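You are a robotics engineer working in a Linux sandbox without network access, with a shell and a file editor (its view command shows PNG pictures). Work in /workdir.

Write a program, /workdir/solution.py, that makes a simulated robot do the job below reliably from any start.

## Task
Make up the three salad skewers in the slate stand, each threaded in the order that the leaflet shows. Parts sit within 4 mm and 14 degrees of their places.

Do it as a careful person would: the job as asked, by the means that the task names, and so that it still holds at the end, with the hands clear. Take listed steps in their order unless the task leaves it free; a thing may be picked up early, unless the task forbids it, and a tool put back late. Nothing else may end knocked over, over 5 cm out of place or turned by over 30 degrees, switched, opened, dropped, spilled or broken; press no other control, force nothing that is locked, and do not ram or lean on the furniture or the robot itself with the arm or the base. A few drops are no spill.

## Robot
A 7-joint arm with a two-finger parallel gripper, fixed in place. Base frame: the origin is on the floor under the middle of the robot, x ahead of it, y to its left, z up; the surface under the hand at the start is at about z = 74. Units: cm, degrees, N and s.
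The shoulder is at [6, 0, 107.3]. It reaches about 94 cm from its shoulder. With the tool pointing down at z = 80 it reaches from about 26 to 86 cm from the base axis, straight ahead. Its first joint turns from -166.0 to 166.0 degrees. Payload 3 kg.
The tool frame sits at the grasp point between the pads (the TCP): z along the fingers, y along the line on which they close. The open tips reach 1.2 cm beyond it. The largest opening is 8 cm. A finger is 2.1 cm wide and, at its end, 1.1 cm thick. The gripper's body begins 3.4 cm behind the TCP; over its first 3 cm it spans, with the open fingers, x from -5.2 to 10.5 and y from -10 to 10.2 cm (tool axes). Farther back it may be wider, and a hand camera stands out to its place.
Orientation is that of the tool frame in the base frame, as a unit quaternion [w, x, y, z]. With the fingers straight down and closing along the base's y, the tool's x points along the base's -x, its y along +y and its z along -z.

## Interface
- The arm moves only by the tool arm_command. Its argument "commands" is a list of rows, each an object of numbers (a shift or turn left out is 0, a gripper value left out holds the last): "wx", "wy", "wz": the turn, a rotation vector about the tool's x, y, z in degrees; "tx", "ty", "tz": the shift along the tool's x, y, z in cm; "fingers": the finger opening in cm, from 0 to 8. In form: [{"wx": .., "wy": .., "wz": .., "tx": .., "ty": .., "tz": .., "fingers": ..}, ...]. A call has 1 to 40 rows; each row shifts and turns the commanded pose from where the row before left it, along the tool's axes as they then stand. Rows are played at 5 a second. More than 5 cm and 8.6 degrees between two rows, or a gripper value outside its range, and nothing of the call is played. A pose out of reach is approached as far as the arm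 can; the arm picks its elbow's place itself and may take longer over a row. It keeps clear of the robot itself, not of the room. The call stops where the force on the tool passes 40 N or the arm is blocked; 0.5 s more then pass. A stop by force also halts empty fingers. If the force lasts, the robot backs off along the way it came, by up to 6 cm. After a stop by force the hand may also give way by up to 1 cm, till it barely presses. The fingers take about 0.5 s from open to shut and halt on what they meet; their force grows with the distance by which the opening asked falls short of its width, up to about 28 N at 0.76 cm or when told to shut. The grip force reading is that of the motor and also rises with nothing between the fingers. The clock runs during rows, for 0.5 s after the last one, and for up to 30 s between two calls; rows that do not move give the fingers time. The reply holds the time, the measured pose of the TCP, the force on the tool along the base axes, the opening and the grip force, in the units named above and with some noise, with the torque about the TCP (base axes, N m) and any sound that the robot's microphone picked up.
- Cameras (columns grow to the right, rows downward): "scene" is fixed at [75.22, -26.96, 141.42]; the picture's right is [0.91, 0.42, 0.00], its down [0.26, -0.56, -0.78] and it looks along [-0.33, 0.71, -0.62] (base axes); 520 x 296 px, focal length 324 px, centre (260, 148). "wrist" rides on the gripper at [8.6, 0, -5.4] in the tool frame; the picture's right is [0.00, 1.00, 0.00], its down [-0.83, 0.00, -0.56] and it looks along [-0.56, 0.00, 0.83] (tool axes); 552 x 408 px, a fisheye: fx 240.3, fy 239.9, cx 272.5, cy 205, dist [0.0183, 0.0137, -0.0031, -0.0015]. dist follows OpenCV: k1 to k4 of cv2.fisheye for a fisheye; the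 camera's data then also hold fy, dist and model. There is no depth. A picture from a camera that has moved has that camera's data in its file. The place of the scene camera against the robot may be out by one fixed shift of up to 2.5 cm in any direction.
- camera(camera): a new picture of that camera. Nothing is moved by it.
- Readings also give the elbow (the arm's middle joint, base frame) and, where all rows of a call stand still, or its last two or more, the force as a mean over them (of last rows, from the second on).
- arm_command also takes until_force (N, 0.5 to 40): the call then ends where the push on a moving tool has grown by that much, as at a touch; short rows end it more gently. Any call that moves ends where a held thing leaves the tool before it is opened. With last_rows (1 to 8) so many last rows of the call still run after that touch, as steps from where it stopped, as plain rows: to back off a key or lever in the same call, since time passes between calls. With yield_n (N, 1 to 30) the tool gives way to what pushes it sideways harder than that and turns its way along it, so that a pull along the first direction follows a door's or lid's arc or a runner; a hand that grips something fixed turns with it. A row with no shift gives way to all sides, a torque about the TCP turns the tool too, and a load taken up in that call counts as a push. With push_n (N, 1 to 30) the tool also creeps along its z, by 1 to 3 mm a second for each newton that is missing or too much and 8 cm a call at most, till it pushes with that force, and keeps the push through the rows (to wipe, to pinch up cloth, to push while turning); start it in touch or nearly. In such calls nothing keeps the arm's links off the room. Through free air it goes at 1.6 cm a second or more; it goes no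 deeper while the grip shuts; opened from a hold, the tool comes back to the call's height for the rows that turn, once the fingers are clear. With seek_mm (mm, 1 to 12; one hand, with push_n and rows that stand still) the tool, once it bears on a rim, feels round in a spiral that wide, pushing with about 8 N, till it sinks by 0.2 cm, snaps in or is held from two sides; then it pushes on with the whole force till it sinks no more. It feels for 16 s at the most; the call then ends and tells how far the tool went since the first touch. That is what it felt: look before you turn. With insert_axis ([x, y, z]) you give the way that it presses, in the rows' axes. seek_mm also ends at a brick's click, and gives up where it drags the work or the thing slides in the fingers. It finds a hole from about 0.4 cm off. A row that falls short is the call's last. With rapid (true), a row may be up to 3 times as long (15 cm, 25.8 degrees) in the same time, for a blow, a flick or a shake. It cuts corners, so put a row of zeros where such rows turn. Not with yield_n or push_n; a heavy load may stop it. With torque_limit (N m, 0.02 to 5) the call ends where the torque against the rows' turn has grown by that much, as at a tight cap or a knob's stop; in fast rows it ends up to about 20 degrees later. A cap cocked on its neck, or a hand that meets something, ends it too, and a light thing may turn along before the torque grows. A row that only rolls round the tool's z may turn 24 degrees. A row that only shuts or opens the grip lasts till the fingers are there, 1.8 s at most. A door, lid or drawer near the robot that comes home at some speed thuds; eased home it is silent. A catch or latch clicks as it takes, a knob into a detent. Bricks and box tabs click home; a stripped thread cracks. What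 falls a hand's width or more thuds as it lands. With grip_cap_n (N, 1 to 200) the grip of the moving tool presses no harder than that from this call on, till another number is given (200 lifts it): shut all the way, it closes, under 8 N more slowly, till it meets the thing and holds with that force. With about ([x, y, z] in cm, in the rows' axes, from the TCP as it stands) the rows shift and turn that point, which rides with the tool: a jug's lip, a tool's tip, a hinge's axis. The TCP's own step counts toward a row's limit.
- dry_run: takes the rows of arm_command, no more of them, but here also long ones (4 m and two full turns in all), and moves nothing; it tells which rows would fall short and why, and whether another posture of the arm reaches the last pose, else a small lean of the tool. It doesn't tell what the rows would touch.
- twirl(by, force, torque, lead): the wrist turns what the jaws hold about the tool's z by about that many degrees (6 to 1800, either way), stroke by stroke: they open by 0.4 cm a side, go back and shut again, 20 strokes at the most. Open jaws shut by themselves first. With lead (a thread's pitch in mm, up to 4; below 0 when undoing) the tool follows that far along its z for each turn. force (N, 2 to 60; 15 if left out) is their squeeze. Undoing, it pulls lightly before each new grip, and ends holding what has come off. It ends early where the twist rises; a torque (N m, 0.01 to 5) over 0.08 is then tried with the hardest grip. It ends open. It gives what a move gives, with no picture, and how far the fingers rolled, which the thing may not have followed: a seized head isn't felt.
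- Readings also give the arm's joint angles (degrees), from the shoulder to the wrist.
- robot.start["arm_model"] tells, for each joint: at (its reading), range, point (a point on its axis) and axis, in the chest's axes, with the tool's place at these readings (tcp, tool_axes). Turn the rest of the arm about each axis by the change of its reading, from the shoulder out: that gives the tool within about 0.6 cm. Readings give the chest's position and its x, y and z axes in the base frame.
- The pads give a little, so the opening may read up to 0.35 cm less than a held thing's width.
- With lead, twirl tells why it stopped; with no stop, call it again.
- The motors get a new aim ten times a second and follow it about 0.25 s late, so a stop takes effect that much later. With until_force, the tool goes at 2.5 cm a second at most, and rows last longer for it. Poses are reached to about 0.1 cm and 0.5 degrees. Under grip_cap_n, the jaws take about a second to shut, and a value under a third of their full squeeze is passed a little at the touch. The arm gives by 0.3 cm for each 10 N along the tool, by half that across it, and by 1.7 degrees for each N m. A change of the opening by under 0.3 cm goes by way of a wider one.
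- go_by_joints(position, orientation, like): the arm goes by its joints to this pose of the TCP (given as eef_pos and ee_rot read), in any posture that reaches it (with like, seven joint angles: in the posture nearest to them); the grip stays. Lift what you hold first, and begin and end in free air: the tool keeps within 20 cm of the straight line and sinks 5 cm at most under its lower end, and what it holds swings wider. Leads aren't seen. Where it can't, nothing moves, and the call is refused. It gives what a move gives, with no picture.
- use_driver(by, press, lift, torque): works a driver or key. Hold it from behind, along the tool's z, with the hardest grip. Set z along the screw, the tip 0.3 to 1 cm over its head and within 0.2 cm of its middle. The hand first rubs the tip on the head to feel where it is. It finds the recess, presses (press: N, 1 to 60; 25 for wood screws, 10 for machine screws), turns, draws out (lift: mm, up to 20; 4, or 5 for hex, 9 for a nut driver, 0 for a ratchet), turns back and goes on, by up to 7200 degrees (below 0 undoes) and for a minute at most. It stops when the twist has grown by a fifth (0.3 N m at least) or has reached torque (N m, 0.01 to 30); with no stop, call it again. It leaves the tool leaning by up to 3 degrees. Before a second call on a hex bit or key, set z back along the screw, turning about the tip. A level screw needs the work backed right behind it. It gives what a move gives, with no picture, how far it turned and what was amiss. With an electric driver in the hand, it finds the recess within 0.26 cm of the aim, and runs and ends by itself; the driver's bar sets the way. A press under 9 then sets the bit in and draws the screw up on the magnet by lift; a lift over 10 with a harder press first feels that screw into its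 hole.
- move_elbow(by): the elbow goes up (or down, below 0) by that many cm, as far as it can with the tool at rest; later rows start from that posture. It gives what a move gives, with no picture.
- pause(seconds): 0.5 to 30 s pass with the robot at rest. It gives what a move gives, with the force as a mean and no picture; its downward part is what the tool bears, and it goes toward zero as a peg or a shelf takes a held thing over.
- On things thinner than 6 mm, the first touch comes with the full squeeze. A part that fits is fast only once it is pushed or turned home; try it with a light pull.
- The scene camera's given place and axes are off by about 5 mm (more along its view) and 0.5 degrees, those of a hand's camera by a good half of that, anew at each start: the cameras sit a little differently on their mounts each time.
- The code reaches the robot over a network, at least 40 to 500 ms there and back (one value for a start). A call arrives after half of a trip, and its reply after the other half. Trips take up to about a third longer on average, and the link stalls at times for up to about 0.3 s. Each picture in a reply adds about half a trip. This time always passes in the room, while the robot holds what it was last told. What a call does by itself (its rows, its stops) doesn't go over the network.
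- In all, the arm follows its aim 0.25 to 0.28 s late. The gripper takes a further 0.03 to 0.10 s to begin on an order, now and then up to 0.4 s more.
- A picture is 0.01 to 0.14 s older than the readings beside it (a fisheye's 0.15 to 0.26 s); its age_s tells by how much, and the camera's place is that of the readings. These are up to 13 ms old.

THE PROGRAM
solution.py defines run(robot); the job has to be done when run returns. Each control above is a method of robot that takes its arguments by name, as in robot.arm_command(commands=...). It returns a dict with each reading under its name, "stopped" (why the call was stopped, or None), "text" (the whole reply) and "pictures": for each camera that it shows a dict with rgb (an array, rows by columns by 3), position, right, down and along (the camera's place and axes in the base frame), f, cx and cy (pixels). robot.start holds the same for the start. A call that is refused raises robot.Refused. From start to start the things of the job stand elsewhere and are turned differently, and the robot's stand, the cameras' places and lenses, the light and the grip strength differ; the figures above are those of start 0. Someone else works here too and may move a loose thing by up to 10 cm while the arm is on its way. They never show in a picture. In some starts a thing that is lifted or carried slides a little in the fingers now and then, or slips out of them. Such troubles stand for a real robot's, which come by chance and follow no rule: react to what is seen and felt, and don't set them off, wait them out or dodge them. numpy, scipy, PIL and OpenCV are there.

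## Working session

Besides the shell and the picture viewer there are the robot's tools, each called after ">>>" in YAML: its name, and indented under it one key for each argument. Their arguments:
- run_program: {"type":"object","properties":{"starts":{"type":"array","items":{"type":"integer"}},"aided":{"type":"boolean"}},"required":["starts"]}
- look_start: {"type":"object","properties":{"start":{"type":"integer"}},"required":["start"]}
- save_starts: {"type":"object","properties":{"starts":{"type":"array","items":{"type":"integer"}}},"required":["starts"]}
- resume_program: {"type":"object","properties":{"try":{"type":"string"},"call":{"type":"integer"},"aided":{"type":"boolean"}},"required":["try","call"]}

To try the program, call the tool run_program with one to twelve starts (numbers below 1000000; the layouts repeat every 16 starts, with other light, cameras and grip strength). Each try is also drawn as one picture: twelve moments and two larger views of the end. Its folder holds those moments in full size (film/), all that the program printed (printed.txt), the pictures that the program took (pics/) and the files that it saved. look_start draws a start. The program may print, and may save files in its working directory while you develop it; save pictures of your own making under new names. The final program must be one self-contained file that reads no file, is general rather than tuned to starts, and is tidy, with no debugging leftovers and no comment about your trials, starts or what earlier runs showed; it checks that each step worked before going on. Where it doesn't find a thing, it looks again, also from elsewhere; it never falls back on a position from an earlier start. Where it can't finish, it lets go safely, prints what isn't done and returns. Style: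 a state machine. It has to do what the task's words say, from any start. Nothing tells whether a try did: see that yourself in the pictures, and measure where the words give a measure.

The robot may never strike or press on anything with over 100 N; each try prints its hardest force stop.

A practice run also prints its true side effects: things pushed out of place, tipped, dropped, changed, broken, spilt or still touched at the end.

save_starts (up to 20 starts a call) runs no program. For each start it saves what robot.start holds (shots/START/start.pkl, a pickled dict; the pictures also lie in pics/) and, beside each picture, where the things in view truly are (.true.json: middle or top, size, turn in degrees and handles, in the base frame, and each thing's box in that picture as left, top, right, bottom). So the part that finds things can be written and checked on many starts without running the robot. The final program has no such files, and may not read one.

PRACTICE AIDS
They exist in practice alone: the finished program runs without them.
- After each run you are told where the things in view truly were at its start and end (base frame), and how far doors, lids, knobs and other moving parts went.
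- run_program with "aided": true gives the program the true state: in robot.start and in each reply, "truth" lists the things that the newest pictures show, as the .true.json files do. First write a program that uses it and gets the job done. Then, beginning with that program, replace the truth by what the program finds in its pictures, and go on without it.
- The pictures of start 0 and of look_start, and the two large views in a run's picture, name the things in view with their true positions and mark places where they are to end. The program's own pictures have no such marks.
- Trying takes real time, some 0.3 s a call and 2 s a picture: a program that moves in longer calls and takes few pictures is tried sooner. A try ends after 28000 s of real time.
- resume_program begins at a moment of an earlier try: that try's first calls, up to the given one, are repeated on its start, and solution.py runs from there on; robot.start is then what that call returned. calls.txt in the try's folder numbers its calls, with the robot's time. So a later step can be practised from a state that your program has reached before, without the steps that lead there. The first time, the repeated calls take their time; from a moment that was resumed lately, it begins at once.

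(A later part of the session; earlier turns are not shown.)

```bash
cd /workdir; cat src/f_plan.py
```

```text
# ---------------------------------------------------------------- what is known of the counter

class Scene:
    def __init__(self):
        self.stand = self.board = self.holder = self.leaflet = None
        self.spare = []                     # skewers in the holder
        self.planted = [None] * 3           # skewers in the stand, from the left
        self.fallen = None                  # a skewer that is in neither
        self.stacks = [[], [], []]          # the pieces on each of them
        self.approved = [False] * 3         # whether each was seen to be complete and upright
        self.loose = []                     # pieces that lie about
        self.bumps = []                     # poses that the hand did not get into as planned

    def is_mapped(self):
        return all((self.stand, self.board, self.holder, self.leaflet))

    def socket(self, index):
        return replace(self.stand, top=self.stand.point((index - 1) * SOCKET_PITCH))

    def seat(self, index, name):
        """Where the next piece comes to rest on a skewer."""
        length = HANDLE_LENGTH + sum(piece.kind.height for piece in self.stacks[index]) + KINDS[name].height / 2
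        return Piece(name, self.planted[index].point(length), turn(self.stand.yaw * UP))

    def twist(self, piece):
        """By how much a threaded piece is turned from square to the stand."""
        return wrap(bearing(piece.axes[:, 0]) - self.stand.yaw, 90)

    def is_cramped(self, piece):
        """Whether the skewers, once they stand, leave the hand or the stretched arm little room at a loose piece."""
        room = 25.0 if norm((piece.middle - SHOULDER)[:2]) > 82.0 else 9.0
        return replace(self.stand, size=(2 * SOCKET_PITCH, 0.0)).outside(piece.middle) < room

    def neighbour(self, piece):
        """The nearest untried piece that may leave the fingers no room at this one, or None."""
        near = [other for other in self.likely() if not other.tries and norm(other.middle - piece.middle) < 6.5]
        return min(near, key=lambda other: norm(other.middle - piece.middle), default=None)

    def platforms(self):
        return self.board, self.stand, self.holder

    def screens(self):
        """What can hide a piece that lies about."""
        blocks = [block.solid(0.3) for block in (self.stand, self.holder) if block]
        stacked = [piece.solid() for stack in self.stacks for piece in stack]
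        return blocks + stacked + ([self.leaflet] if self.leaflet else [])

    def clutter(self):
        """What shows thin lines and is not a fallen skewer."""
        return [skewer.solid(0.7) for skewer in self.spare + self.planted if skewer] + [self.leaflet]

    def wanted(self):
        """How many pieces of each kind are still to be threaded."""
        return collections.Counter(layer[index] for index, stack in enumerate(self.stacks) for layer in LAYERS[len(stack):])

    def likely(self):
        """The loose pieces that are plainly there, and as many doubtful ones as are still wanted."""
        wanted = self.wanted()
        for piece in sorted(self.loose, key=lambda piece: piece.doubt):
            if piece.doubt < (0.42 if wanted[piece.name] > 0 else 0.2):
                wanted[piece.name] -= 1
                yield piece

    def lacking(self):
        return self.wanted() - collections.Counter(piece.name for piece in self.likely())

    def things(self, without=None):
        """All that stands on the counter but the board."""
        rods = [skewer.solid() for skewer in self.spare + self.planted + [self.fallen] if skewer and skewer is not without]
        return self.screens() + rods + [piece for piece in self.likely() if piece is not without]

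    def solids(self, without=None):
        return self.things(without) + ([self.board.solid(np.array([0.25, 0.25, 0.0]))] if self.board else [])

    def shyness(self, poses):
        """The cost of poses for being like one that the hand did not get into."""
        return sum(12 * ramp(norm((poses - bump) / [1, 1, 1, 25, 25]), 1.2, 0.2) for bump in self.bumps)

    def note(self, seen, target):
        """Take in what a close look at a target shows around it; the stand's reflection looks like an olive."""
        unconfirmed = [old for old in self.loose if old is not target]
        for piece in seen:
            same = [old for old in self.loose if old.name == piece.name and norm(old.middle - piece.middle) < 1.5]
            mirrored = piece.name == "olive" and min(self.stand.outside(piece.middle), self.holder.outside(piece.middle)) < 4
            if not same and not mirrored and not is_perched(piece) and piece.doubt < 0.4:
                self.loose.append(replace(piece, tries=1))
            for old in same[:1]:
                if old in unconfirmed and old.doubt > 0 and piece.doubt < 0.3:
                    old.middle = piece.middle
            unconfirmed = [old for old in unconfirmed if old not in same]
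        for old in unconfirmed:
            if norm(old.middle - target.middle) < 4 and old.doubt > 0.2:
                old.doubt += 0.1

    def make_room(self, piece):
        """Correct the rough places of neighbours that seem to overlap a measured piece."""
        for other in self.loose:
            apart, least = at_height(other.middle - piece.middle, 0), other.kind.radius + piece.kind.radius
            if other is not piece and norm(apart) < least:
                other.middle = other.middle + unit(apart) * (least - norm(apart))

    def rested(self, piece):
        """Where a measured piece is if it doesn't reach into what it lies on."""
        points = piece.surface()
        return piece.middle + np.clip((floor_height(points, self.platforms(), 0.3) - points[:, 2]).max(), 0, 0.3) * UP

    def spot(self, views, middle, half, perched=False):
        """The pieces that the views show on the counter and the board; if perched, also on the stand and the holder."""
        platforms = self.platforms() if perched else [self.board]
        found = spot_pieces(views, middle, self.stand.yaw, half, platforms, self.screens())
        return [Piece(name, place, doubt=1 - score) for name, place, score in found]


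def is_perched(piece):
    """Whether a piece lies on the stand or the holder."""
    return piece.middle[2] > COUNTER_Z + STAND_SIZE[2]


# ---------------------------------------------------------------- plans

YAWS = np.arange(0, 360, 15.0)
PITCHES = np.arange(-50, 31, 5.0)   # at which the fingertips reach the counter before the body does
THREADING_PITCH = (-26.0, 6.0)      # at which the camera sees both the held piece's bore and the rod
RIGHTS_ITSELF = 14.0                # a piece that is set down leaning by no more than this
STEEPEST = 62.0                     # pitch of the hand at which it sticks a skewer into the holder
ON_BOARD = 9.0                      # of the length of a skewer that is laid over the board's edge
PINCH_TURNS = 26.0                  # a cube that is askew to the pads by no more than this


def route(here, goal, solids, load):
    """Up, across and down, as low as is clear; None if there is no such way."""
    for z in np.arange(max(here[2], goal[2]), 114, 2.0):
        a, b = (within_reach(raised(p, z - p[2]), 0) for p in (here, goal))
        line = np.linspace(a, b, 9)
        direct = np.allclose(within_reach(line, 0), line, atol=0.2) and wrist_bend(line).min() > 2
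        way = [a, b] if direct else [a, *within_reach(pose(line[::2, :3], line[::2, 3]), 4), b]
        path = np.vstack([way[0], *(poses_between(p, q, 1.5, 6) for p, q in zip(way, way[1:]))])
        if min(body_clearance(path, solids).min(), tool_clearance(path, load, solids).min()) > 1.2:
            return [p for p, q in zip(way + [goal], [here] + way) if norm(p - q) > 0.01] or [goal]
    return None


def strain(poses, here, solids):
    """The cost of poses for long turns, tight room and a stretched arm; infinite where they are no good."""
    room, length = body_clearance(poses, solids), stretch(poses)
    cost = (np.abs(poses[:, 3] - here[3]) / 200 + 2 * ramp(room, 2.0, 0.3) + 60 * ramp(room, 0.3, -0.1)
            + ramp(wrist_bend(poses), 15, 3) + ramp(length, REACH - 3, REACH) + 8 * ramp(length, REACH, FULL_STRETCH))
    return np.where(reachable(poses) & (room > -0.1), cost, np.inf)


def ranked(poses, costs, count=8):
    """The indices of the cheapest poses that differ from each other."""
    costs, best = costs.copy(), []
    while len(best) < count and len(costs) and np.isfinite(costs.min()):
        best.append(costs.argmin())
        costs[norm((poses - poses[best[-1]]) / [3, 3, 3, 10, 4]) < 1] = np.inf
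    return best


def lookouts(scene, here, target, taken):
    """Poses for a close look at a target, best first, from other sides than the views taken."""
    poses = np.vstack([looking_at(target, YAWS, pitch, distance)
                       for pitch, distance in ((20, 15), (5, 13), (-10, 15), (-25, 15), (20, 24), (0, 26), (-20, 26))])
    axes = tool_axes(poses[:, 3], poses[:, 4])
    eyes = poses[:, :3] + axes @ CAMERA_PLACE
    sight = unit(target - eyes)
    steepness = 0.78 if len(taken) < 2 else 0.62
    cost = strain(poses, here, scene.solids()) + norm(target - eyes) / 4 + 10 * np.abs(sight[:, 2] + steepness)
    if taken:
        sides = np.array([bearing(target - view.origin) for view in taken])
        apart = np.abs(wrap(np.degrees(np.arctan2(sight[:, 1], sight[:, 0]))[:, None] - sides)).min(1)
        cost += np.where(apart < 90, ((90 - apart) / 30) ** 2, (apart - 90) / 20)
    hidden = [any(screen.hides(target - 0.7 * UP, eye) for screen in scene.screens()) for eye in eyes]
    clear = (tool_clearance(poses, finger_points(8), scene.solids()) > 1.5) & (body_clearance(poses, scene.solids()) > 1.5)
    seen_at = (sight[:, None] @ axes)[:, 0]
    off_centre = np.degrees(norm(seen_at - CAMERA_SIGHT))
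    cost[~clear | (seen_at[:, 0] < -0.68) | (off_centre > 28)] = np.inf
    return poses[ranked(poses, cost + off_centre / 15 + 10 * np.array(hidden))]


@dataclass
class Grasp:
    pose: np.ndarray
    opening: float
    put_pitch: float        # at which the thing is set down first; NaN if it can go straight to its place
    square: bool            # if not, the piece will turn between the fingers


def fingertip_drop(pitch):
    """How far the fingertips reach below the TCP."""
    return 1.2 * np.cos(np.radians(pitch)) + 1.05 * np.abs(np.sin(np.radians(pitch)))


def grasp_yaws(piece):
    """Yaws for a grasp, and by how much the fingers are then askew to the piece's flat faces."""
    yaws = np.arange(0, 360, 5.0)
    if piece.kind.shape == "cube":
        return bearing(piece.axes[:, np.abs(piece.axes[2]).argmin()]) + yaws, np.abs(wrap(yaws, 90))
    if piece.tilt < 8:
        return yaws, 0 * yaws
    return bearing(piece.bore) + yaws, np.abs(wrap(yaws, 90)) * (piece.kind.shape == "disc")


def grasps(scene, here, piece):
    """Ways to take a piece, best first: to thread it, to set it upright, or only to get it into the open."""
    kind = piece.kind
    has_flanks = kind.shape == "cube" or (kind.shape == "disc" and piece.tilt < 8)
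    deepest = 0.65 + kind.height / 2 if has_flanks else 1.0
    yaws, askews = grasp_yaws(piece)
    side, play, pitch, x, z = combinations(np.flatnonzero(askews <= 30), (1.2, 0.6), PITCHES, span(0.6, 0.2),
                                           np.arange(0, deepest + 0.01, 0.1))
    yaw, askew, width = yaws[side], askews[side], piece.width(heading(yaws + 90))[side]
    place = np.stack([x, 0 * x, z], -1)
    poses = pose_with(place, piece.middle, yaw, pitch)
    bore = piece.bore @ tool_axes(yaw, pitch)
    put = np.clip(upright_pitch(bore), PITCHES[0], PITCHES[-1])
    down = tool_axes(yaw, put)[:, 2]
    lean = np.degrees(np.arccos(np.minimum(np.abs((down * bore).sum(1)), 1)))
    fall = fingertip_drop(put) + 0.1 - kind.height / 2 + (down * place).sum(1)
    square = (askew == 0) & (width < 2 * kind.radius + 0.25)
    direct = square & (piece.tilt < 8) & (pitch > THREADING_PITCH[0]) & (pitch < THREADING_PITCH[1])
    rights = square & (lean < RIGHTS_ITSELF)
    put = np.select([direct, rights], [np.nan, put], pitch)
    cost = np.select([direct, rights], [np.abs(pitch + 5) / 15, 8 + lean / 3 + 8 * np.maximum(fall, 0)],
                     24 + np.abs(pitch) / 15 + askew / 3 + 6 * ~square)
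    cost += 2 * (z + np.abs(x) - play) + 6 * np.maximum(z - 1, 0) + 6 * np.maximum(np.abs(x) - 0.4, 0)
    cost += np.abs(poses[:, 3] - here[3]) / 200
    cost += scene.shyness(poses)
    usable = reachable(poses) & (poses[:, 2] - fingertip_drop(pitch) > piece.surface()[:, 2].min() - 0.1)

    things, solids = scene.things(without=piece), scene.solids(without=piece)
    totals = np.full(len(cost), np.inf)
    order = np.flatnonzero(usable)[cost[usable].argsort()]
    for first in range(0, len(order), 500):
        part = order[first:first + 500]
        if cost[part[0]] > totals.min() + 1:
            break
        fingers = finger_points(width[part], width[part] + play[part])
        free = tool_clearance(poses[part], fingers, solids) > 0.12
        if free.any():
            part, aside = part[free], tool_clearance(poses[part[free]], fingers[free], things, floor=0.0)
            totals[part] = cost[part] + 5 * ramp(aside, 1.0, 0.1) + strain(poses[part], here, solids)
    return [Grasp(poses[i], width[i] + play[i], put[i], square[i]) for i in ranked(poses, totals)]


def resting_poses(scene, here, held, pitch):
    """Poses that set a held piece down on an open part of the board, best first."""
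    u, v, yaw = combinations(span(10, 2.5), span(10, 2.5), YAWS)
    spots = scene.board.point(u[:, None], v[:, None])
    piece = moved(held, np.zeros(3), tool_axes(0.0, pitch))
    poses = pose_with(held.middle, spots, yaw, pitch)
    poses[:, 2] = scene.board.top[2] + max(-piece.surface()[:, 2].min(), fingertip_drop(pitch) + 0.05)
    room = ball_clearance(spots[:, None] + UP, 0.0, scene.things(), floor=0.0)
    cost = (strain(poses, here, scene.solids()) + 6 * ramp(room, 7, 2) + ramp(scene.board.outside(spots), -8, -4)
            + np.abs(norm((spots - SHOULDER)[:, :2]) - 55) / 6)
    cost[tool_clearance(poses, finger_points(2, 6), scene.things(), floor=0.0) < 1.0] = np.inf
    if piece.tilt > RIGHTS_ITSELF:          # it will still lie, so there must be room to tip it up afterwards
        tipping = [pose_with(0.6 * UP, spots + UP, yaw + bearing(piece.bore) + side, steep)
                   for side in (0, 180) for steep in PITCHES[[0, -1]]]
        cost += np.min([strain(grips, here, scene.solids()) for grips in tipping], 0).clip(max=20)
    return poses[ranked(poses, cost)]


def threading_depth(scene, level, seat):
    """How far a piece can be led down from the pose at which its lower face is level with the tip."""
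    depths = np.arange(seat.kind.height + 0.8, TIP_Z - seat.middle[2] + seat.kind.height / 2 - 0.3, 0.1)
    clear = body_clearance(np.array([raised(level, -depth) for depth in depths]), scene.solids()) > 0.3
    return depths[max(np.cumprod(clear).sum() - 1, 0)]


def squaring_poses(scene, here, cube):
    """Poses, best first, in which the hand leans so far that it reaches past the rod to a threaded cube."""
    twist = scene.twist(cube)
    aim = scene.stand.yaw + (twist / 2 if abs(twist) > PINCH_TURNS else 0)
    yaw, pitch, short = combinations(aim + np.arange(0, 360, 90), np.arange(-80, 61, 2.5), np.linspace(0, 1, 5))
    place = cube.middle - (short * np.sign(pitch))[:, None] * heading(yaw) + (fingertip_drop(pitch) - 0.7)[:, None] * UP
    poses = unwound(pose(place, yaw, pitch))
    room = np.min([body_clearance(raised(poses, height), scene.solids()) for height in range(10)], 0)
    length, turned = stretch(poses), poses[:, 3] - azimuth(poses)
    usable = (room > 0.1) & (length > NEAREST) & (length < REACH) & (turned > YAW_RANGE[0]) & (turned < YAW_RANGE[1])
    cost = (2 * short + 4 * ramp(room, 1.2, 0.1) + np.abs(pitch) / 30 + np.maximum(10 - wrist_bend(poses), 0) / 8
            + np.abs(poses[:, 3] - here[3]) / 200)
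    return poses[ranked(poses, np.where(usable, cost + scene.shyness(poses), np.inf))]


def upright_poses(held, target, yaw):
    """The two poses that stand a held skewer upright on a target, with its handle along a direction."""
    pitch = upright_pitch(held.axes[:, 2])
    yaws = yaw - bearing(tool_axes(0.0, pitch) @ held.axes[:, 0]) + np.array([0, 180])
    return pose_with(held.foot, target, yaws, pitch)


def level_pitch(held):
    """The pitch of the hand at which a held skewer lies level."""
    return wrap(upright_pitch(held.axes[:, 2]) + 90, 180)


def standing_strain(scene, here, held, slot):
    """The cost of sticking a held skewer into a slot; infinite if the hand can't."""
    poses, solids = upright_poses(held, at_height(slot.top, FOOT_Z), slot.yaw), scene.solids(without=scene.fallen)
    if held.axes[2, 2] > 0 or abs(poses[0, 4]) > STEEPEST:
        return np.inf
    return np.max([strain(raised(poses, height), here, solids) for height in (0, 3, 8)], 0).min() + abs(poses[0, 4]) / 10


def skewer_grasps(scene, here, skewer, slot):
    """Ways to pinch a lying skewer, best first: to stick it into a slot, or only to lay it on the board."""
    yaw, pitch, length, bite, play = combinations(bearing(skewer.axes[:, 2]) + np.array([0, 180]), PITCHES,
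                                                  (1.5, 2.5, *np.arange(5.5, 13.6)), (1.2, 0.7, ROD_RADIUS), (1.5, 0.7))
    width = np.where(length < HANDLE_LENGTH, HANDLE_WIDTH, 2 * ROD_RADIUS)
    poses = unwound(pose(skewer.point(length[:, None]) + (fingertip_drop(pitch) - bite)[:, None] * UP, yaw, pitch))
    fingers = finger_points(width, width + play)
    aside = tool_clearance(poses, fingers, scene.things(without=skewer), floor=0.0)
    under = tool_clearance(poses, fingers, [scene.board.solid()])
    cost = (strain(poses, here, scene.solids()) + scene.shyness(poses) + 3 * ramp(aside, 1.0, 0.0) - 3 * bite - play
            + 10 * (length < HANDLE_LENGTH))
    on_top = (bite == ROD_RADIUS) & (floor_height(poses[:, :3], scene.platforms(), 1.0) > scene.board.top[2])
    cost[(aside < np.where(on_top, -0.35, -0.05)) | (under < -0.01)] = np.inf
    puts = np.zeros(len(cost))
    for i in np.flatnonzero(np.isfinite(cost)):
        axes = tool_axes(yaw[i], pitch[i])
        held = moved(skewer, -poses[i, :3] @ axes, axes.T)
        puts[i] = level_pitch(held)
        laying = 30 + abs(puts[i]) / 5 + abs(length[i] - 9.5) / 2 if PITCHES[0] <= puts[i] <= PITCHES[-1] else np.inf
        is_firm = bite[i] > ROD_RADIUS and abs(skewer.axes[2, 2]) < 0.01 and length[i] > ON_BOARD
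        direct = standing_strain(scene, poses[i], held, slot) + abs(length[i] - 11.5) / 2 if is_firm else np.inf
        cost[i] += min(direct, laying)
        puts[i] = np.nan if direct < laying else puts[i]
    return [Grasp(poses[i], width[i] + play[i], puts[i], True) for i in ranked(poses, cost)]


def laying_poses(scene, here, held):
    """Poses, best first, that lay a held skewer on the board with its tip well out over an edge."""
    board, pitch = scene.board, level_pitch(held)
    edge, shift, slant = combinations(board.yaw + np.arange(0, 360, 90), span(12, 2.0), span(45, 15.0))
    rims = board.top + BOARD_SIZE[0] / 2 * heading(edge) + shift[:, None] * heading(edge + 90) + ROD_RADIUS * UP
    out = heading(edge + slant)
    poses = pose_with(held.point(ON_BOARD), rims, edge + slant - bearing(tool_axes(0.0, pitch) @ held.axes[:, 2]), pitch)
    poses[:, 2] = np.maximum(poses[:, 2], board.top[2] + fingertip_drop(pitch))
    line = rims[:, None] + (np.arange(SKEWER_LENGTH + 1) - ON_BOARD)[:, None] * out[:, None]
    regrasps = unwound(pose(rims + 2.5 * out + 0.4 * UP, edge + slant, -45))
    things, solids = scene.things(), scene.solids()
    room = np.min([ball_clearance(line, 0.6, things, floor=0.0)]
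                  + [tool_clearance(grips, finger_points(3.0), things, floor=0.0) for grips in (poses, regrasps)], 0)
    cost = (strain(poses, here, solids) + 2 * strain(regrasps, here, solids) + 6 * ramp(room, 2.5, 0.5)
            + np.abs(slant) / 30 + scene.shyness(poses))
    cost[(room < 0.5) | (board.outside(line[:, 0]) > -1)] = np.inf
    return poses[ranked(poses, cost)]
```

```bash
cd /workdir; cat src/e_arm.py; cat src/d_lost.py
```

```text
# ---------------------------------------------------------------- poses, reach and clearance
# A pose is (x, y, z, yaw, pitch): the fingers point down, the hand camera looks towards yaw,
# and pitch leans the fingers that way. Arrays of poses have one pose in a row.

SHOULDER = np.array([6.0, 0.0, 107.3])
UPPER_ARM, FOREARM = 32.7, 39.3
WRIST_BACK, WRIST_ASIDE = 20.7, 8.8
NEAREST, REACH, FULL_STRETCH = 24.0, 70.5, 72.0     # from the shoulder to the wrist
YAW_RANGE = (-95.0, 185.0)          # counted from the direction in which the arm points
CLEAR_Z = COUNTER_Z + 30.0          # at which the hand is above all things
CAMERA_PLACE = np.array([8.6, 0.0, -5.4])
CAMERA_SIGHT = unit([-0.56, 0.0, 0.83])

BODY_BALLS = np.array(                                                  # x, y, z and radius in the tool frame
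    [(0, y, -7.5, 5.3) for y in (-5.7, 5.7)] + [(0, y, -6.7, 3.3) for y in (-1.5, 0, 1.5)]      # housing
    + [(x, y, -4.4, 1.0) for x in (-1.2, 1.2) for y in (-9, -1.5, 0, 1.5, 9)]                   # its face
    + [(x, 0, z, 1.8) for x in (4, 6.3, 8.8) for z in (-5.6, -8.0)]                             # camera
    + [(-3.6, y, z, 1.8) for y in (-0.7, 0.7) for z in (-5.4, -7.5)]                            # box on its back
    + [(x, -7.5, -13, 2.6) for x in (-1.3, 1.3)] + [(0, 8.5, -11.3, 2.0)]                       # handle and plug
    + [(0, 0, z, 4.7) for z in (-12, -16, -20)])                                                # last link


def pose(position, yaw, pitch=0.0):
    position = np.asarray(position, float)
    angles = [np.broadcast_to(a, position.shape[:-1])[..., None] for a in (yaw, pitch)]
    return np.concatenate([position, *angles], -1)


def raised(poses, height):
    return poses + height * np.eye(5)[2]


def tool_axes(yaw, pitch):
    yaw, pitch = np.broadcast_arrays(np.asarray(yaw, float), np.radians(pitch))
    y = heading(yaw + 90)
    z = heading(yaw) * np.sin(pitch)[..., None] - UP * np.cos(pitch)[..., None]
    return np.stack([np.cross(y, z), y, z], -1)


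def pose_with(point, target, yaw, pitch):
    """The poses that bring a point of the tool frame to a target."""
    offset = (tool_axes(yaw, pitch) @ np.asarray(point, float)[..., None])[..., 0]
    return unwound(pose(target - offset, yaw, pitch))


def azimuth(poses):
    return np.degrees(np.arctan2(poses[..., 1] - SHOULDER[1], poses[..., 0] - SHOULDER[0]))


def unwound(poses):
    """The same poses, with the yaw at which the last joint is nearest the middle of its range."""
    middle = azimuth(poses) + np.mean(YAW_RANGE)
    return pose(poses[..., :3], middle + wrap(poses[..., 3] - middle), poses[..., 4])


def wrist_of(poses):
    """The wrist's place, and the forearm's dip below the level, with the elbow up."""
    z = tool_axes(poses[..., 3], poses[..., 4])[..., 2]
    flange = poses[..., :3] - WRIST_BACK * z
    inward = -heading(azimuth(flange))
    wrist = flange + WRIST_ASIDE * unit(inward - z * (inward * z).sum(-1, keepdims=True))
    length = norm(wrist - SHOULDER)
    cosine = (FOREARM ** 2 + length ** 2 - UPPER_ARM ** 2) / (2 * FOREARM * length)
    dip = np.arccos(np.clip(cosine, -1, 1)) + np.arcsin((SHOULDER - wrist)[..., 2] / length)
    return wrist, np.degrees(dip) + 12


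def stretch(poses):
    return norm(wrist_of(poses)[0] - SHOULDER)


def wrist_bend(poses):
    """The angle by which the hand points further down than the forearm; the wrist can flip over near 0."""
    wrist, dip = wrist_of(poses)
    z = tool_axes(poses[..., 3], poses[..., 4])[..., 2]
    return np.degrees(np.arctan2(-z[..., 2], (z * heading(azimuth(wrist))).sum(-1))) - dip


def reachable(poses):
    length, turned = stretch(poses), poses[..., 3] - azimuth(poses)
    return ((length > NEAREST) & (length < FULL_STRETCH) & (wrist_bend(poses) > 3)
            & (turned > YAW_RANGE[0]) & (turned < YAW_RANGE[1]))


def within_reach(poses, slack=1.5):
    """The same poses, moved in or out if they are at or beyond an end of the arm's reach."""
    length = stretch(poses)
    excess = length - np.clip(length, NEAREST + slack, REACH - slack)
    return pose(poses[..., :3] - 1.05 * excess[..., None] * heading(azimuth(poses)), poses[..., 3], poses[..., 4])


def looking_at(target, yaw, pitch, distance):
    return within_reach(pose_with(CAMERA_PLACE + distance * CAMERA_SIGHT, target, yaw, pitch))


def finger_points(*openings):
    """Points on the fingers, as balls without a radius; each opening may be an array."""
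    thickness = {1.2: 1.1, 0.0: 1.6, -1.0: 2.1, -2.3: 2.65}
    shut = np.array([(x, side * out * thick, z, 0.0) for side in (-1, 1) for x in (-1.05, 0, 1.05)
                     for z, thick in thickness.items() for out in (0.001, 1)])
    apart = np.sign(shut) * [0, 0.5, 0, 0]
    return np.concatenate([shut + apart * np.asarray(opening)[..., None, None] for opening in openings], -2)


def ball_clearance(centres, radii, solids, floor=COUNTER_Z):
    room = centres[..., 2] - floor - radii
    low, high = centres.reshape(-1, 3).min(0), centres.reshape(-1, 3).max(0)
    for solid in solids:
        if solid.distance((low + high) / 2) < norm(high - low) / 2 + np.max(radii) + 3:
            room = np.minimum(room, solid.distance(centres) - radii)
    return room.min(-1)


def tool_clearance(poses, balls, solids, floor=COUNTER_Z):
    """The least distance from balls (x, y, z, radius) of the tool frame to the floor and the solids."""
    centres = poses[:, None, :3] + balls[..., :3] @ tool_axes(poses[:, 3], poses[:, 4]).transpose(0, 2, 1)
    return ball_clearance(centres, balls[..., 3], solids, floor)


def forearm_balls(poses):
    """Centres for the wrist and the forearm's shell on its left; both swing round the hand as the elbow drifts."""
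    z = tool_axes(poses[:, 3], poses[:, 4])[..., 2]
    wrist, dip = wrist_of(poses)
    flange, dip = poses[:, :3] - WRIST_BACK * z, np.radians(dip)[:, None]
    inward = unit(wrist - flange)
    root = wrist + 24 * (UP * np.sin(dip) - heading(azimuth(wrist)) * np.cos(dip))
    lean = np.arcsin((z * heading(azimuth(wrist) + 90)).sum(-1, keepdims=True))
    centres = []
    for swing in 0.8 * lean + np.radians([-25, 0, 25])[:, None, None]:
        offset = inward * np.cos(swing) + np.cross(z, inward) * np.sin(swing)
        for left, back in itertools.product((0, 5, 10), (0, 0.25, 0.5)):
            centres.append((1 - back) * (flange + WRIST_ASIDE * offset + left * np.cross(z, offset)) + back * root)
    return np.stack(centres, 1)


def body_clearance(poses, solids):
    """The same as tool_clearance for the gripper's body, the camera, the wrist and the forearm."""
    return np.minimum(tool_clearance(poses, BODY_BALLS, solids), ball_clearance(forearm_balls(poses), 5.3, solids))


def poses_between(a, b, step, turn_step):
    """Poses from a (left out) to b; the first and the last step are short."""
    n = int(np.ceil(max(norm((b - a)[:3]) / step, norm((b - a)[3:]) / turn_step, 1e-6)))
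    shares = np.r_[0.5, np.ones(n - 1), 0.5] if n > 1 else np.ones(1)
    return a + (b - a) * (np.cumsum(shares) / shares.sum())[:, None]


# ---------------------------------------------------------------- the robot

class Trouble(Exception):
    """A step did not work out."""


class Arm:
    def __init__(self, robot):
        self.robot = robot
        self.mount = np.zeros(6)
        self.read(robot.start)

    def read(self, reply):
        w, x, y, z = reply["ee_rot"]
        self.position = np.array(reply["eef_pos"], float)
        self.axes = Rotation.from_quat([x, y, z, w]).as_matrix()
        self.gap = reply["finger_gap"]
        self.joints = np.array(reply["joint angles"], float)
        expected = azimuth(self.position) - self.joints[6]
        yaw = expected + wrap(bearing(self.axes[:, 1]) - 90 - expected)
        pitch = np.degrees(np.arctan2(self.axes[:, 2] @ heading(yaw), -self.axes[2, 2]))
        self.pose = pose(self.position, yaw, pitch)

    def play(self, rows, **options):
        """Play rows; gives the reason if they were stopped."""
        for first in range(0, len(rows), 40):
            reply = self.robot.arm_command(commands=rows[first:first + 40], **options)
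            self.read(reply)
            if reply["stopped"]:
                return reply["stopped"]
        return None

    def rows_along(self, way, step=4.6, turn_step=8.0):
        rows, position, axes = [], self.position, self.axes
        for a, b in zip([self.pose, *way], way):
            for p in poses_between(a, b, step, turn_step):
                next_axes = tool_axes(p[3], p[4])
                spin = np.degrees(Rotation.from_matrix(axes.T @ next_axes).as_rotvec())
                spin *= min(1.0, 1.06 * turn_step / (norm(spin) + 1e-9))
                values = np.r_[(p[:3] - position) @ axes, spin]
                rows.append(dict(zip(("tx", "ty", "tz", "wx", "wy", "wz"), map(float, values))))
                position, axes = p[:3], axes @ turn(spin)
        return rows

    def follow(self, way, step=4.6, opening=None):
        rows = self.rows_along(way, step) + [{"tx": 0.0}] * 2
        if opening is not None:
            rows[0]["fingers"] = float(opening)
        stopped = self.play(rows)
        if stopped:
            raise Trouble(f"a move was stopped: {stopped}")
        if norm((self.pose - way[-1]) / [1.5, 1.5, 1.5, 3, 3]) > 1:
            raise Trouble("a move fell short")

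    def can_follow(self, way):
        return "would fall short" not in self.robot.dry_run(commands=self.rows_along(way, 15.0, 25.0)[:40])

    def shift(self, by, step=2.0, **options):
        """Go straight without turning; gives the reason if it was stopped."""
        n = int(np.ceil(norm(by) / step + 1e-6))
        row = dict(zip(("tx", "ty", "tz"), map(float, by @ self.axes / n)))
        return self.play([row] * n, **options)

    def rise(self, z):
        """Go straight up to a height, as far as the arm can."""
        if self.position[2] < z:
            self.shift((z - self.position[2]) * UP)

    def raise_elbow(self):
        """Bring the elbow back on top if it has swung aside."""
        if abs(self.joints[2]) > 25:
            with contextlib.suppress(self.robot.Refused):
                self.read(self.robot.move_elbow(by=20))

    def untwist(self):
        """Take up the plain posture, high over the counter, if the wrist or the shoulder has flipped over."""
        if max(abs(self.joints[2]), abs(self.joints[4])) > 100:
            self.rise(CLEAR_Z)
            yaw = float(azimuth(self.pose))
            x, y, z, w = Rotation.from_matrix(tool_axes(yaw, 0.0)).as_quat().tolist()
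            self.read(self.robot.go_by_joints(position=at_height(SHOULDER + 42 * heading(yaw), CLEAR_Z).tolist(),
                                              orientation=[w, x, y, z], like=[yaw, -15, 0, 140, 0, 55, 0]))

    def place(self, point):
        """Where a point of the tool frame is now."""
        return self.position + self.axes @ point

    def in_world(self, thing):
        return moved(thing, self.position, self.axes)

    def in_hand(self, thing):
        """A thing in the tool frame, centred between the fingers."""
        middle = (thing.middle - self.position) @ self.axes
        return replace(thing, middle=middle * [1, 0, 1], axes=self.axes.T @ thing.axes)

    def trim(self, target, point=np.zeros(3), within=0.05):
        """Bring a point of the tool frame exactly to a target close by."""
        for _ in range(7):
            error = target - self.place(point)
            if norm(error[:2]) < within and abs(error[2]) < 2 * within:
                return
            if self.shift(error, 0.5):
                raise Trouble("the hand met something")

    def grip(self, opening, force=200):
        self.play([{"fingers": float(opening)}, {"tx": 0.0}, {"tx": 0.0}], grip_cap_n=force)

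    def look(self):
        return View(self.robot.camera(camera="wrist")["pictures"]["wrist"], self.mount, self.gap)


# ---------------------------------------------------------------- a skewer that has fallen

FAINT = 0.03                        # a step in the log of the brightness that shows plainly on the counter


def shades(view, points):
    return np.log(view.sample(points, smooth=True).mean(-1).clip(0) + 20)


def in_sight(view, points, screens):
    return np.all([view.shows(points)] + [~screen.hides(points, view.origin) for screen in screens], 0)


def thin_line(strip, half):
    """For each pixel, up to 1: how plainly a lone line runs down the strip within so many columns of it."""
    steps = np.diff(strip, axis=1, append=strip[:, -1:])
    ups, downs = (cv2.blur(np.maximum(sign * steps, 0), (2 * half, 1)) * 2 * half for sign in (1, -1))
    line = np.minimum(ups, downs)
    beside = (np.roll(line, 2 * half, 1) + np.roll(line, -2 * half, 1)) / 2
    return np.tanh(line / (FAINT + 2 * beside + 0.25 * np.abs(ups - downs)))


def line_sightings(view, place, screens, count=25):
    """The plainest thin lines around a place: a ray to each, the normal of its plane through the camera, its score."""
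    cell, yaws = 0.1, np.arange(0, 180, 2.0)
    u, v = grid(span(24, cell), span(24, cell))
    ground = at_height(place, COUNTER_Z) + u * heading(0) + v * heading(90)
    layers = np.dstack([shades(view, ground), in_sight(view, ground, screens)]).astype(np.float32)
    middle, scores = len(ground) // 2, []
    for yaw in yaws:
        strip, seen = cv2.split(cv2.warpAffine(layers, cv2.getRotationMatrix2D((middle, middle), yaw, 1), ground.shape[:2]))
        scores.append(cv2.blur(thin_line(cv2.blur(strip, (1, 9)), 4) * cv2.erode(seen, np.ones((5, 5))), (3, 81))[::10])
    scores, found = np.array(scores), []
    peaks = np.argwhere((scores == ndimage.maximum_filter(scores, (5, 9, 7))) & (scores > 0.2))
    for k, row, col in sorted(peaks, key=lambda peak: -scores[tuple(peak)])[:10 * count]:
        across, along = heading(yaws[k]), heading(yaws[k] + 90)
        ray = unit(ground[middle, middle] + cell * ((col - middle) * across + (10 * row - middle) * along) - view.origin)
        normal = unit(np.cross(ray, along))
        if all(norm(np.cross(normal, other)) > 0.02 or ray @ beside < 0.97 for beside, other, _ in found):
            found.append((ray, normal, scores[k, row, col]))
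    return found[:count]


def lines_in_space(views, place, screens, count=150):
    """A point and the direction of the lines on which most of the views' sightings agree."""
    sightings = [(index, view.origin, *sighting) for index, view in enumerate(views)
                 for sighting in line_sightings(view, place, screens)]
    if not sightings:
        return []
    indices, eyes, rays, normals, scores = map(np.array, zip(*sightings))
    lines = []
    for a, b in itertools.combinations(range(len(sightings)), 2):
        if indices[a] != indices[b] and abs(normals[a] @ normals[b]) < 0.98:
            p, q = (eyes[i] + rays[i] * ((eyes[j] - eyes[i]) @ normals[j]) / (rays[i] @ normals[j] + 1e-9)
                    for i, j in ((a, b), (b, a)))
            middle, direction = (p + q) / 2, unit(np.cross(normals[a], normals[b]))
            if norm(p - q) < 8 and COUNTER_Z - 0.3 < middle[2] < TIP_Z and norm((middle - place)[:2]) < 20:
                miss = np.abs(((middle - eyes) * normals).sum(1)) + 3 * np.abs(normals @ direction)
                support = scores * ramp(miss, 0.5, 0.15) * (norm(np.cross(middle - eyes, rays)) < 7)
                lines.append((sum(support[indices == index].max() for index in set(indices)), middle, direction))
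    kept = []
    for _, middle, direction in sorted(lines, key=lambda line: -line[0]):
        if len(kept) < count and all(norm(np.cross(middle - p, d)) + 4 * norm(np.cross(direction, d)) > 0.25 for p, d in kept):
            kept.append((middle, direction))
    return kept


def skewer_on_line(views, point, direction, screens):
    """How well a skewer that lies along a line can match the views, and that skewer."""
    step, cell = 0.125, 0.05
    across, line = span(1.3, cell), point + span(16, step)[:, None] * direction
    flats = heading(np.arange(0, 180, 7.5)) @ axes_along(direction).T
    thins, middle = np.cross(flats, direction), len(across) // 2
    rod, handle, weight = 0.0, 0.0, 0.02
    for view in views:
        side = unit(np.cross(direction, view.origin - point))
        strip = cv2.blur(shades(view, line[:, None] + across[:, None] * side), (1, 5))
        seen = in_sight(view, line, screens) / norm(line - view.origin)
        edges = np.abs(np.roll(strip, -2, 1) - np.roll(strip, 2, 1))
        edges = np.tanh(edges / (FAINT + 2 * edges[:, [4, 6, -7, -5]].mean(1, keepdims=True)))
        half = np.rint((HANDLE_WIDTH / 2 * np.abs(flats @ side) + ROD_RADIUS * np.abs(thins @ side)) / cell).astype(int)
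        rod = rod + seen * (thin_line(strip, 7)[:, middle] - 0.3)
        handle = handle + seen * (np.sqrt(edges[:, middle + half] * edges[:, middle - half]).T - 0.3)
        weight = weight + seen
    n, short, beyond = (round(length / step) for length in (SKEWER_LENGTH, HANDLE_LENGTH, 2.0))
    feet, results = np.arange(beyond, len(line) - n - beyond), []
    for sign in (1, -1):
        rods, handles = (np.cumsum((values / weight)[..., ::sign], -1) for values in (rod, handle))
        scores = (rods[feet + n] - rods[feet + short] + 2 * (handles[:, feet + short] - handles[:, feet])
                  - 2 * (rods[feet + n + beyond] - rods[feet + n] + rods[feet] - rods[feet - beyond])) / (n + short)
        flat, k = np.unravel_index(scores.argmax(), scores.shape)
        foot = line[::sign][feet[k]] + sign * direction * step / 2
        results.append((scores.max(), Skewer.between(foot, foot + sign * SKEWER_LENGTH * direction, flats[flat])))
    return max(results, key=lambda result: result[0])


def can_rest(skewer, platforms):
    """Whether a skewer could stand or lie there, and is not just the edge of a block."""
    points = skewer.point(np.arange(SKEWER_LENGTH + 1)[:, None])
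    gaps = points[:, 2] - floor_height(points, platforms, 0.4)
    if skewer.is_upright:
        return -3.2 < gaps[0] < 1.0
    on_edge = max(np.mean(np.abs(block.outside(points)) < 0.7) for block in platforms)
    return -0.7 < gaps.min() < 0.7 and gaps.max() < 8 and on_edge < 0.5


def on_grey_ground(views, skewer):
    """The counter and all that a skewer can lie on are grey."""
    beside = skewer.point(np.arange(SKEWER_LENGTH + 1)[:, None, None]) + 1.2 * heading(np.arange(0, 360, 45.0))
    chroma = np.concatenate([np.ptp(view.sample(beside), axis=-1)[view.shows(beside)] for view in views])
    return skewer.is_upright or np.mean(chroma > 40) < 0.2


def spot_skewers(views, place, platforms, clutter):
    """What may be a skewer around a place, the likeliest first; clutter is known to be none."""
    screens = clutter + [block.solid(-0.1) for block in platforms]
    matches = [skewer_on_line(views, *line, screens) for line in lines_in_space(views, place, clutter)]
    found = []
    for score, skewer in sorted(matches, key=lambda match: 0.015 * norm((match[1].middle - place)[:2]) - match[0]):
        is_new = all(norm(skewer.middle - other.middle) > 3 for other in found)
        if score > 0.15 and is_new and can_rest(skewer, platforms) and on_grey_ground(views, skewer):
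            LOG("candidate", float(score), skewer.middle, skewer.axes[:, 2], skewer.axes[:, 0])
            found.append(skewer)
    return found


def measure_fallen(views, skewer, platforms, clutter):
    """A fallen skewer as close views show it; None if they don't."""
    screens = clutter + [block.solid(-0.1) for block in platforms]
    for _ in range(2):
        found = [offsets for offsets in (rod_offsets(view, skewer, HANDLE_LENGTH + 0.4, screens) for view in views) if offsets]
        if not found:
            return None
        sides, offsets = (np.array(column) for column in zip(*found))
        foot, tip = np.linalg.solve(sides.T @ sides + 0.03 * np.eye(3), sides.T @ offsets).T
        skewer = Skewer.between(skewer.foot + foot, skewer.tip + tip, skewer.axes[:, 0])
        score, skewer = skewer_on_line(views, skewer.middle, skewer.axes[:, 2], screens)
    LOG("close", float(score), skewer.middle, skewer.axes[:, 2], skewer.axes[:, 0], len(found))
    if score < 0.3 or not can_rest(skewer, platforms):
        return None
    level = floor_height(skewer.point(HANDLE_LENGTH), platforms) + ROD_RADIUS
    if max(abs(skewer.foot[2] - level), abs(skewer.tip[2] - level)) > 0.6:
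        return skewer
    flat = UP if abs(skewer.axes[2, 0]) > 0.9 else np.cross(UP, skewer.axes[:, 2])
    return Skewer.between(at_height(skewer.foot, level), at_height(skewer.tip, level), flat)
```

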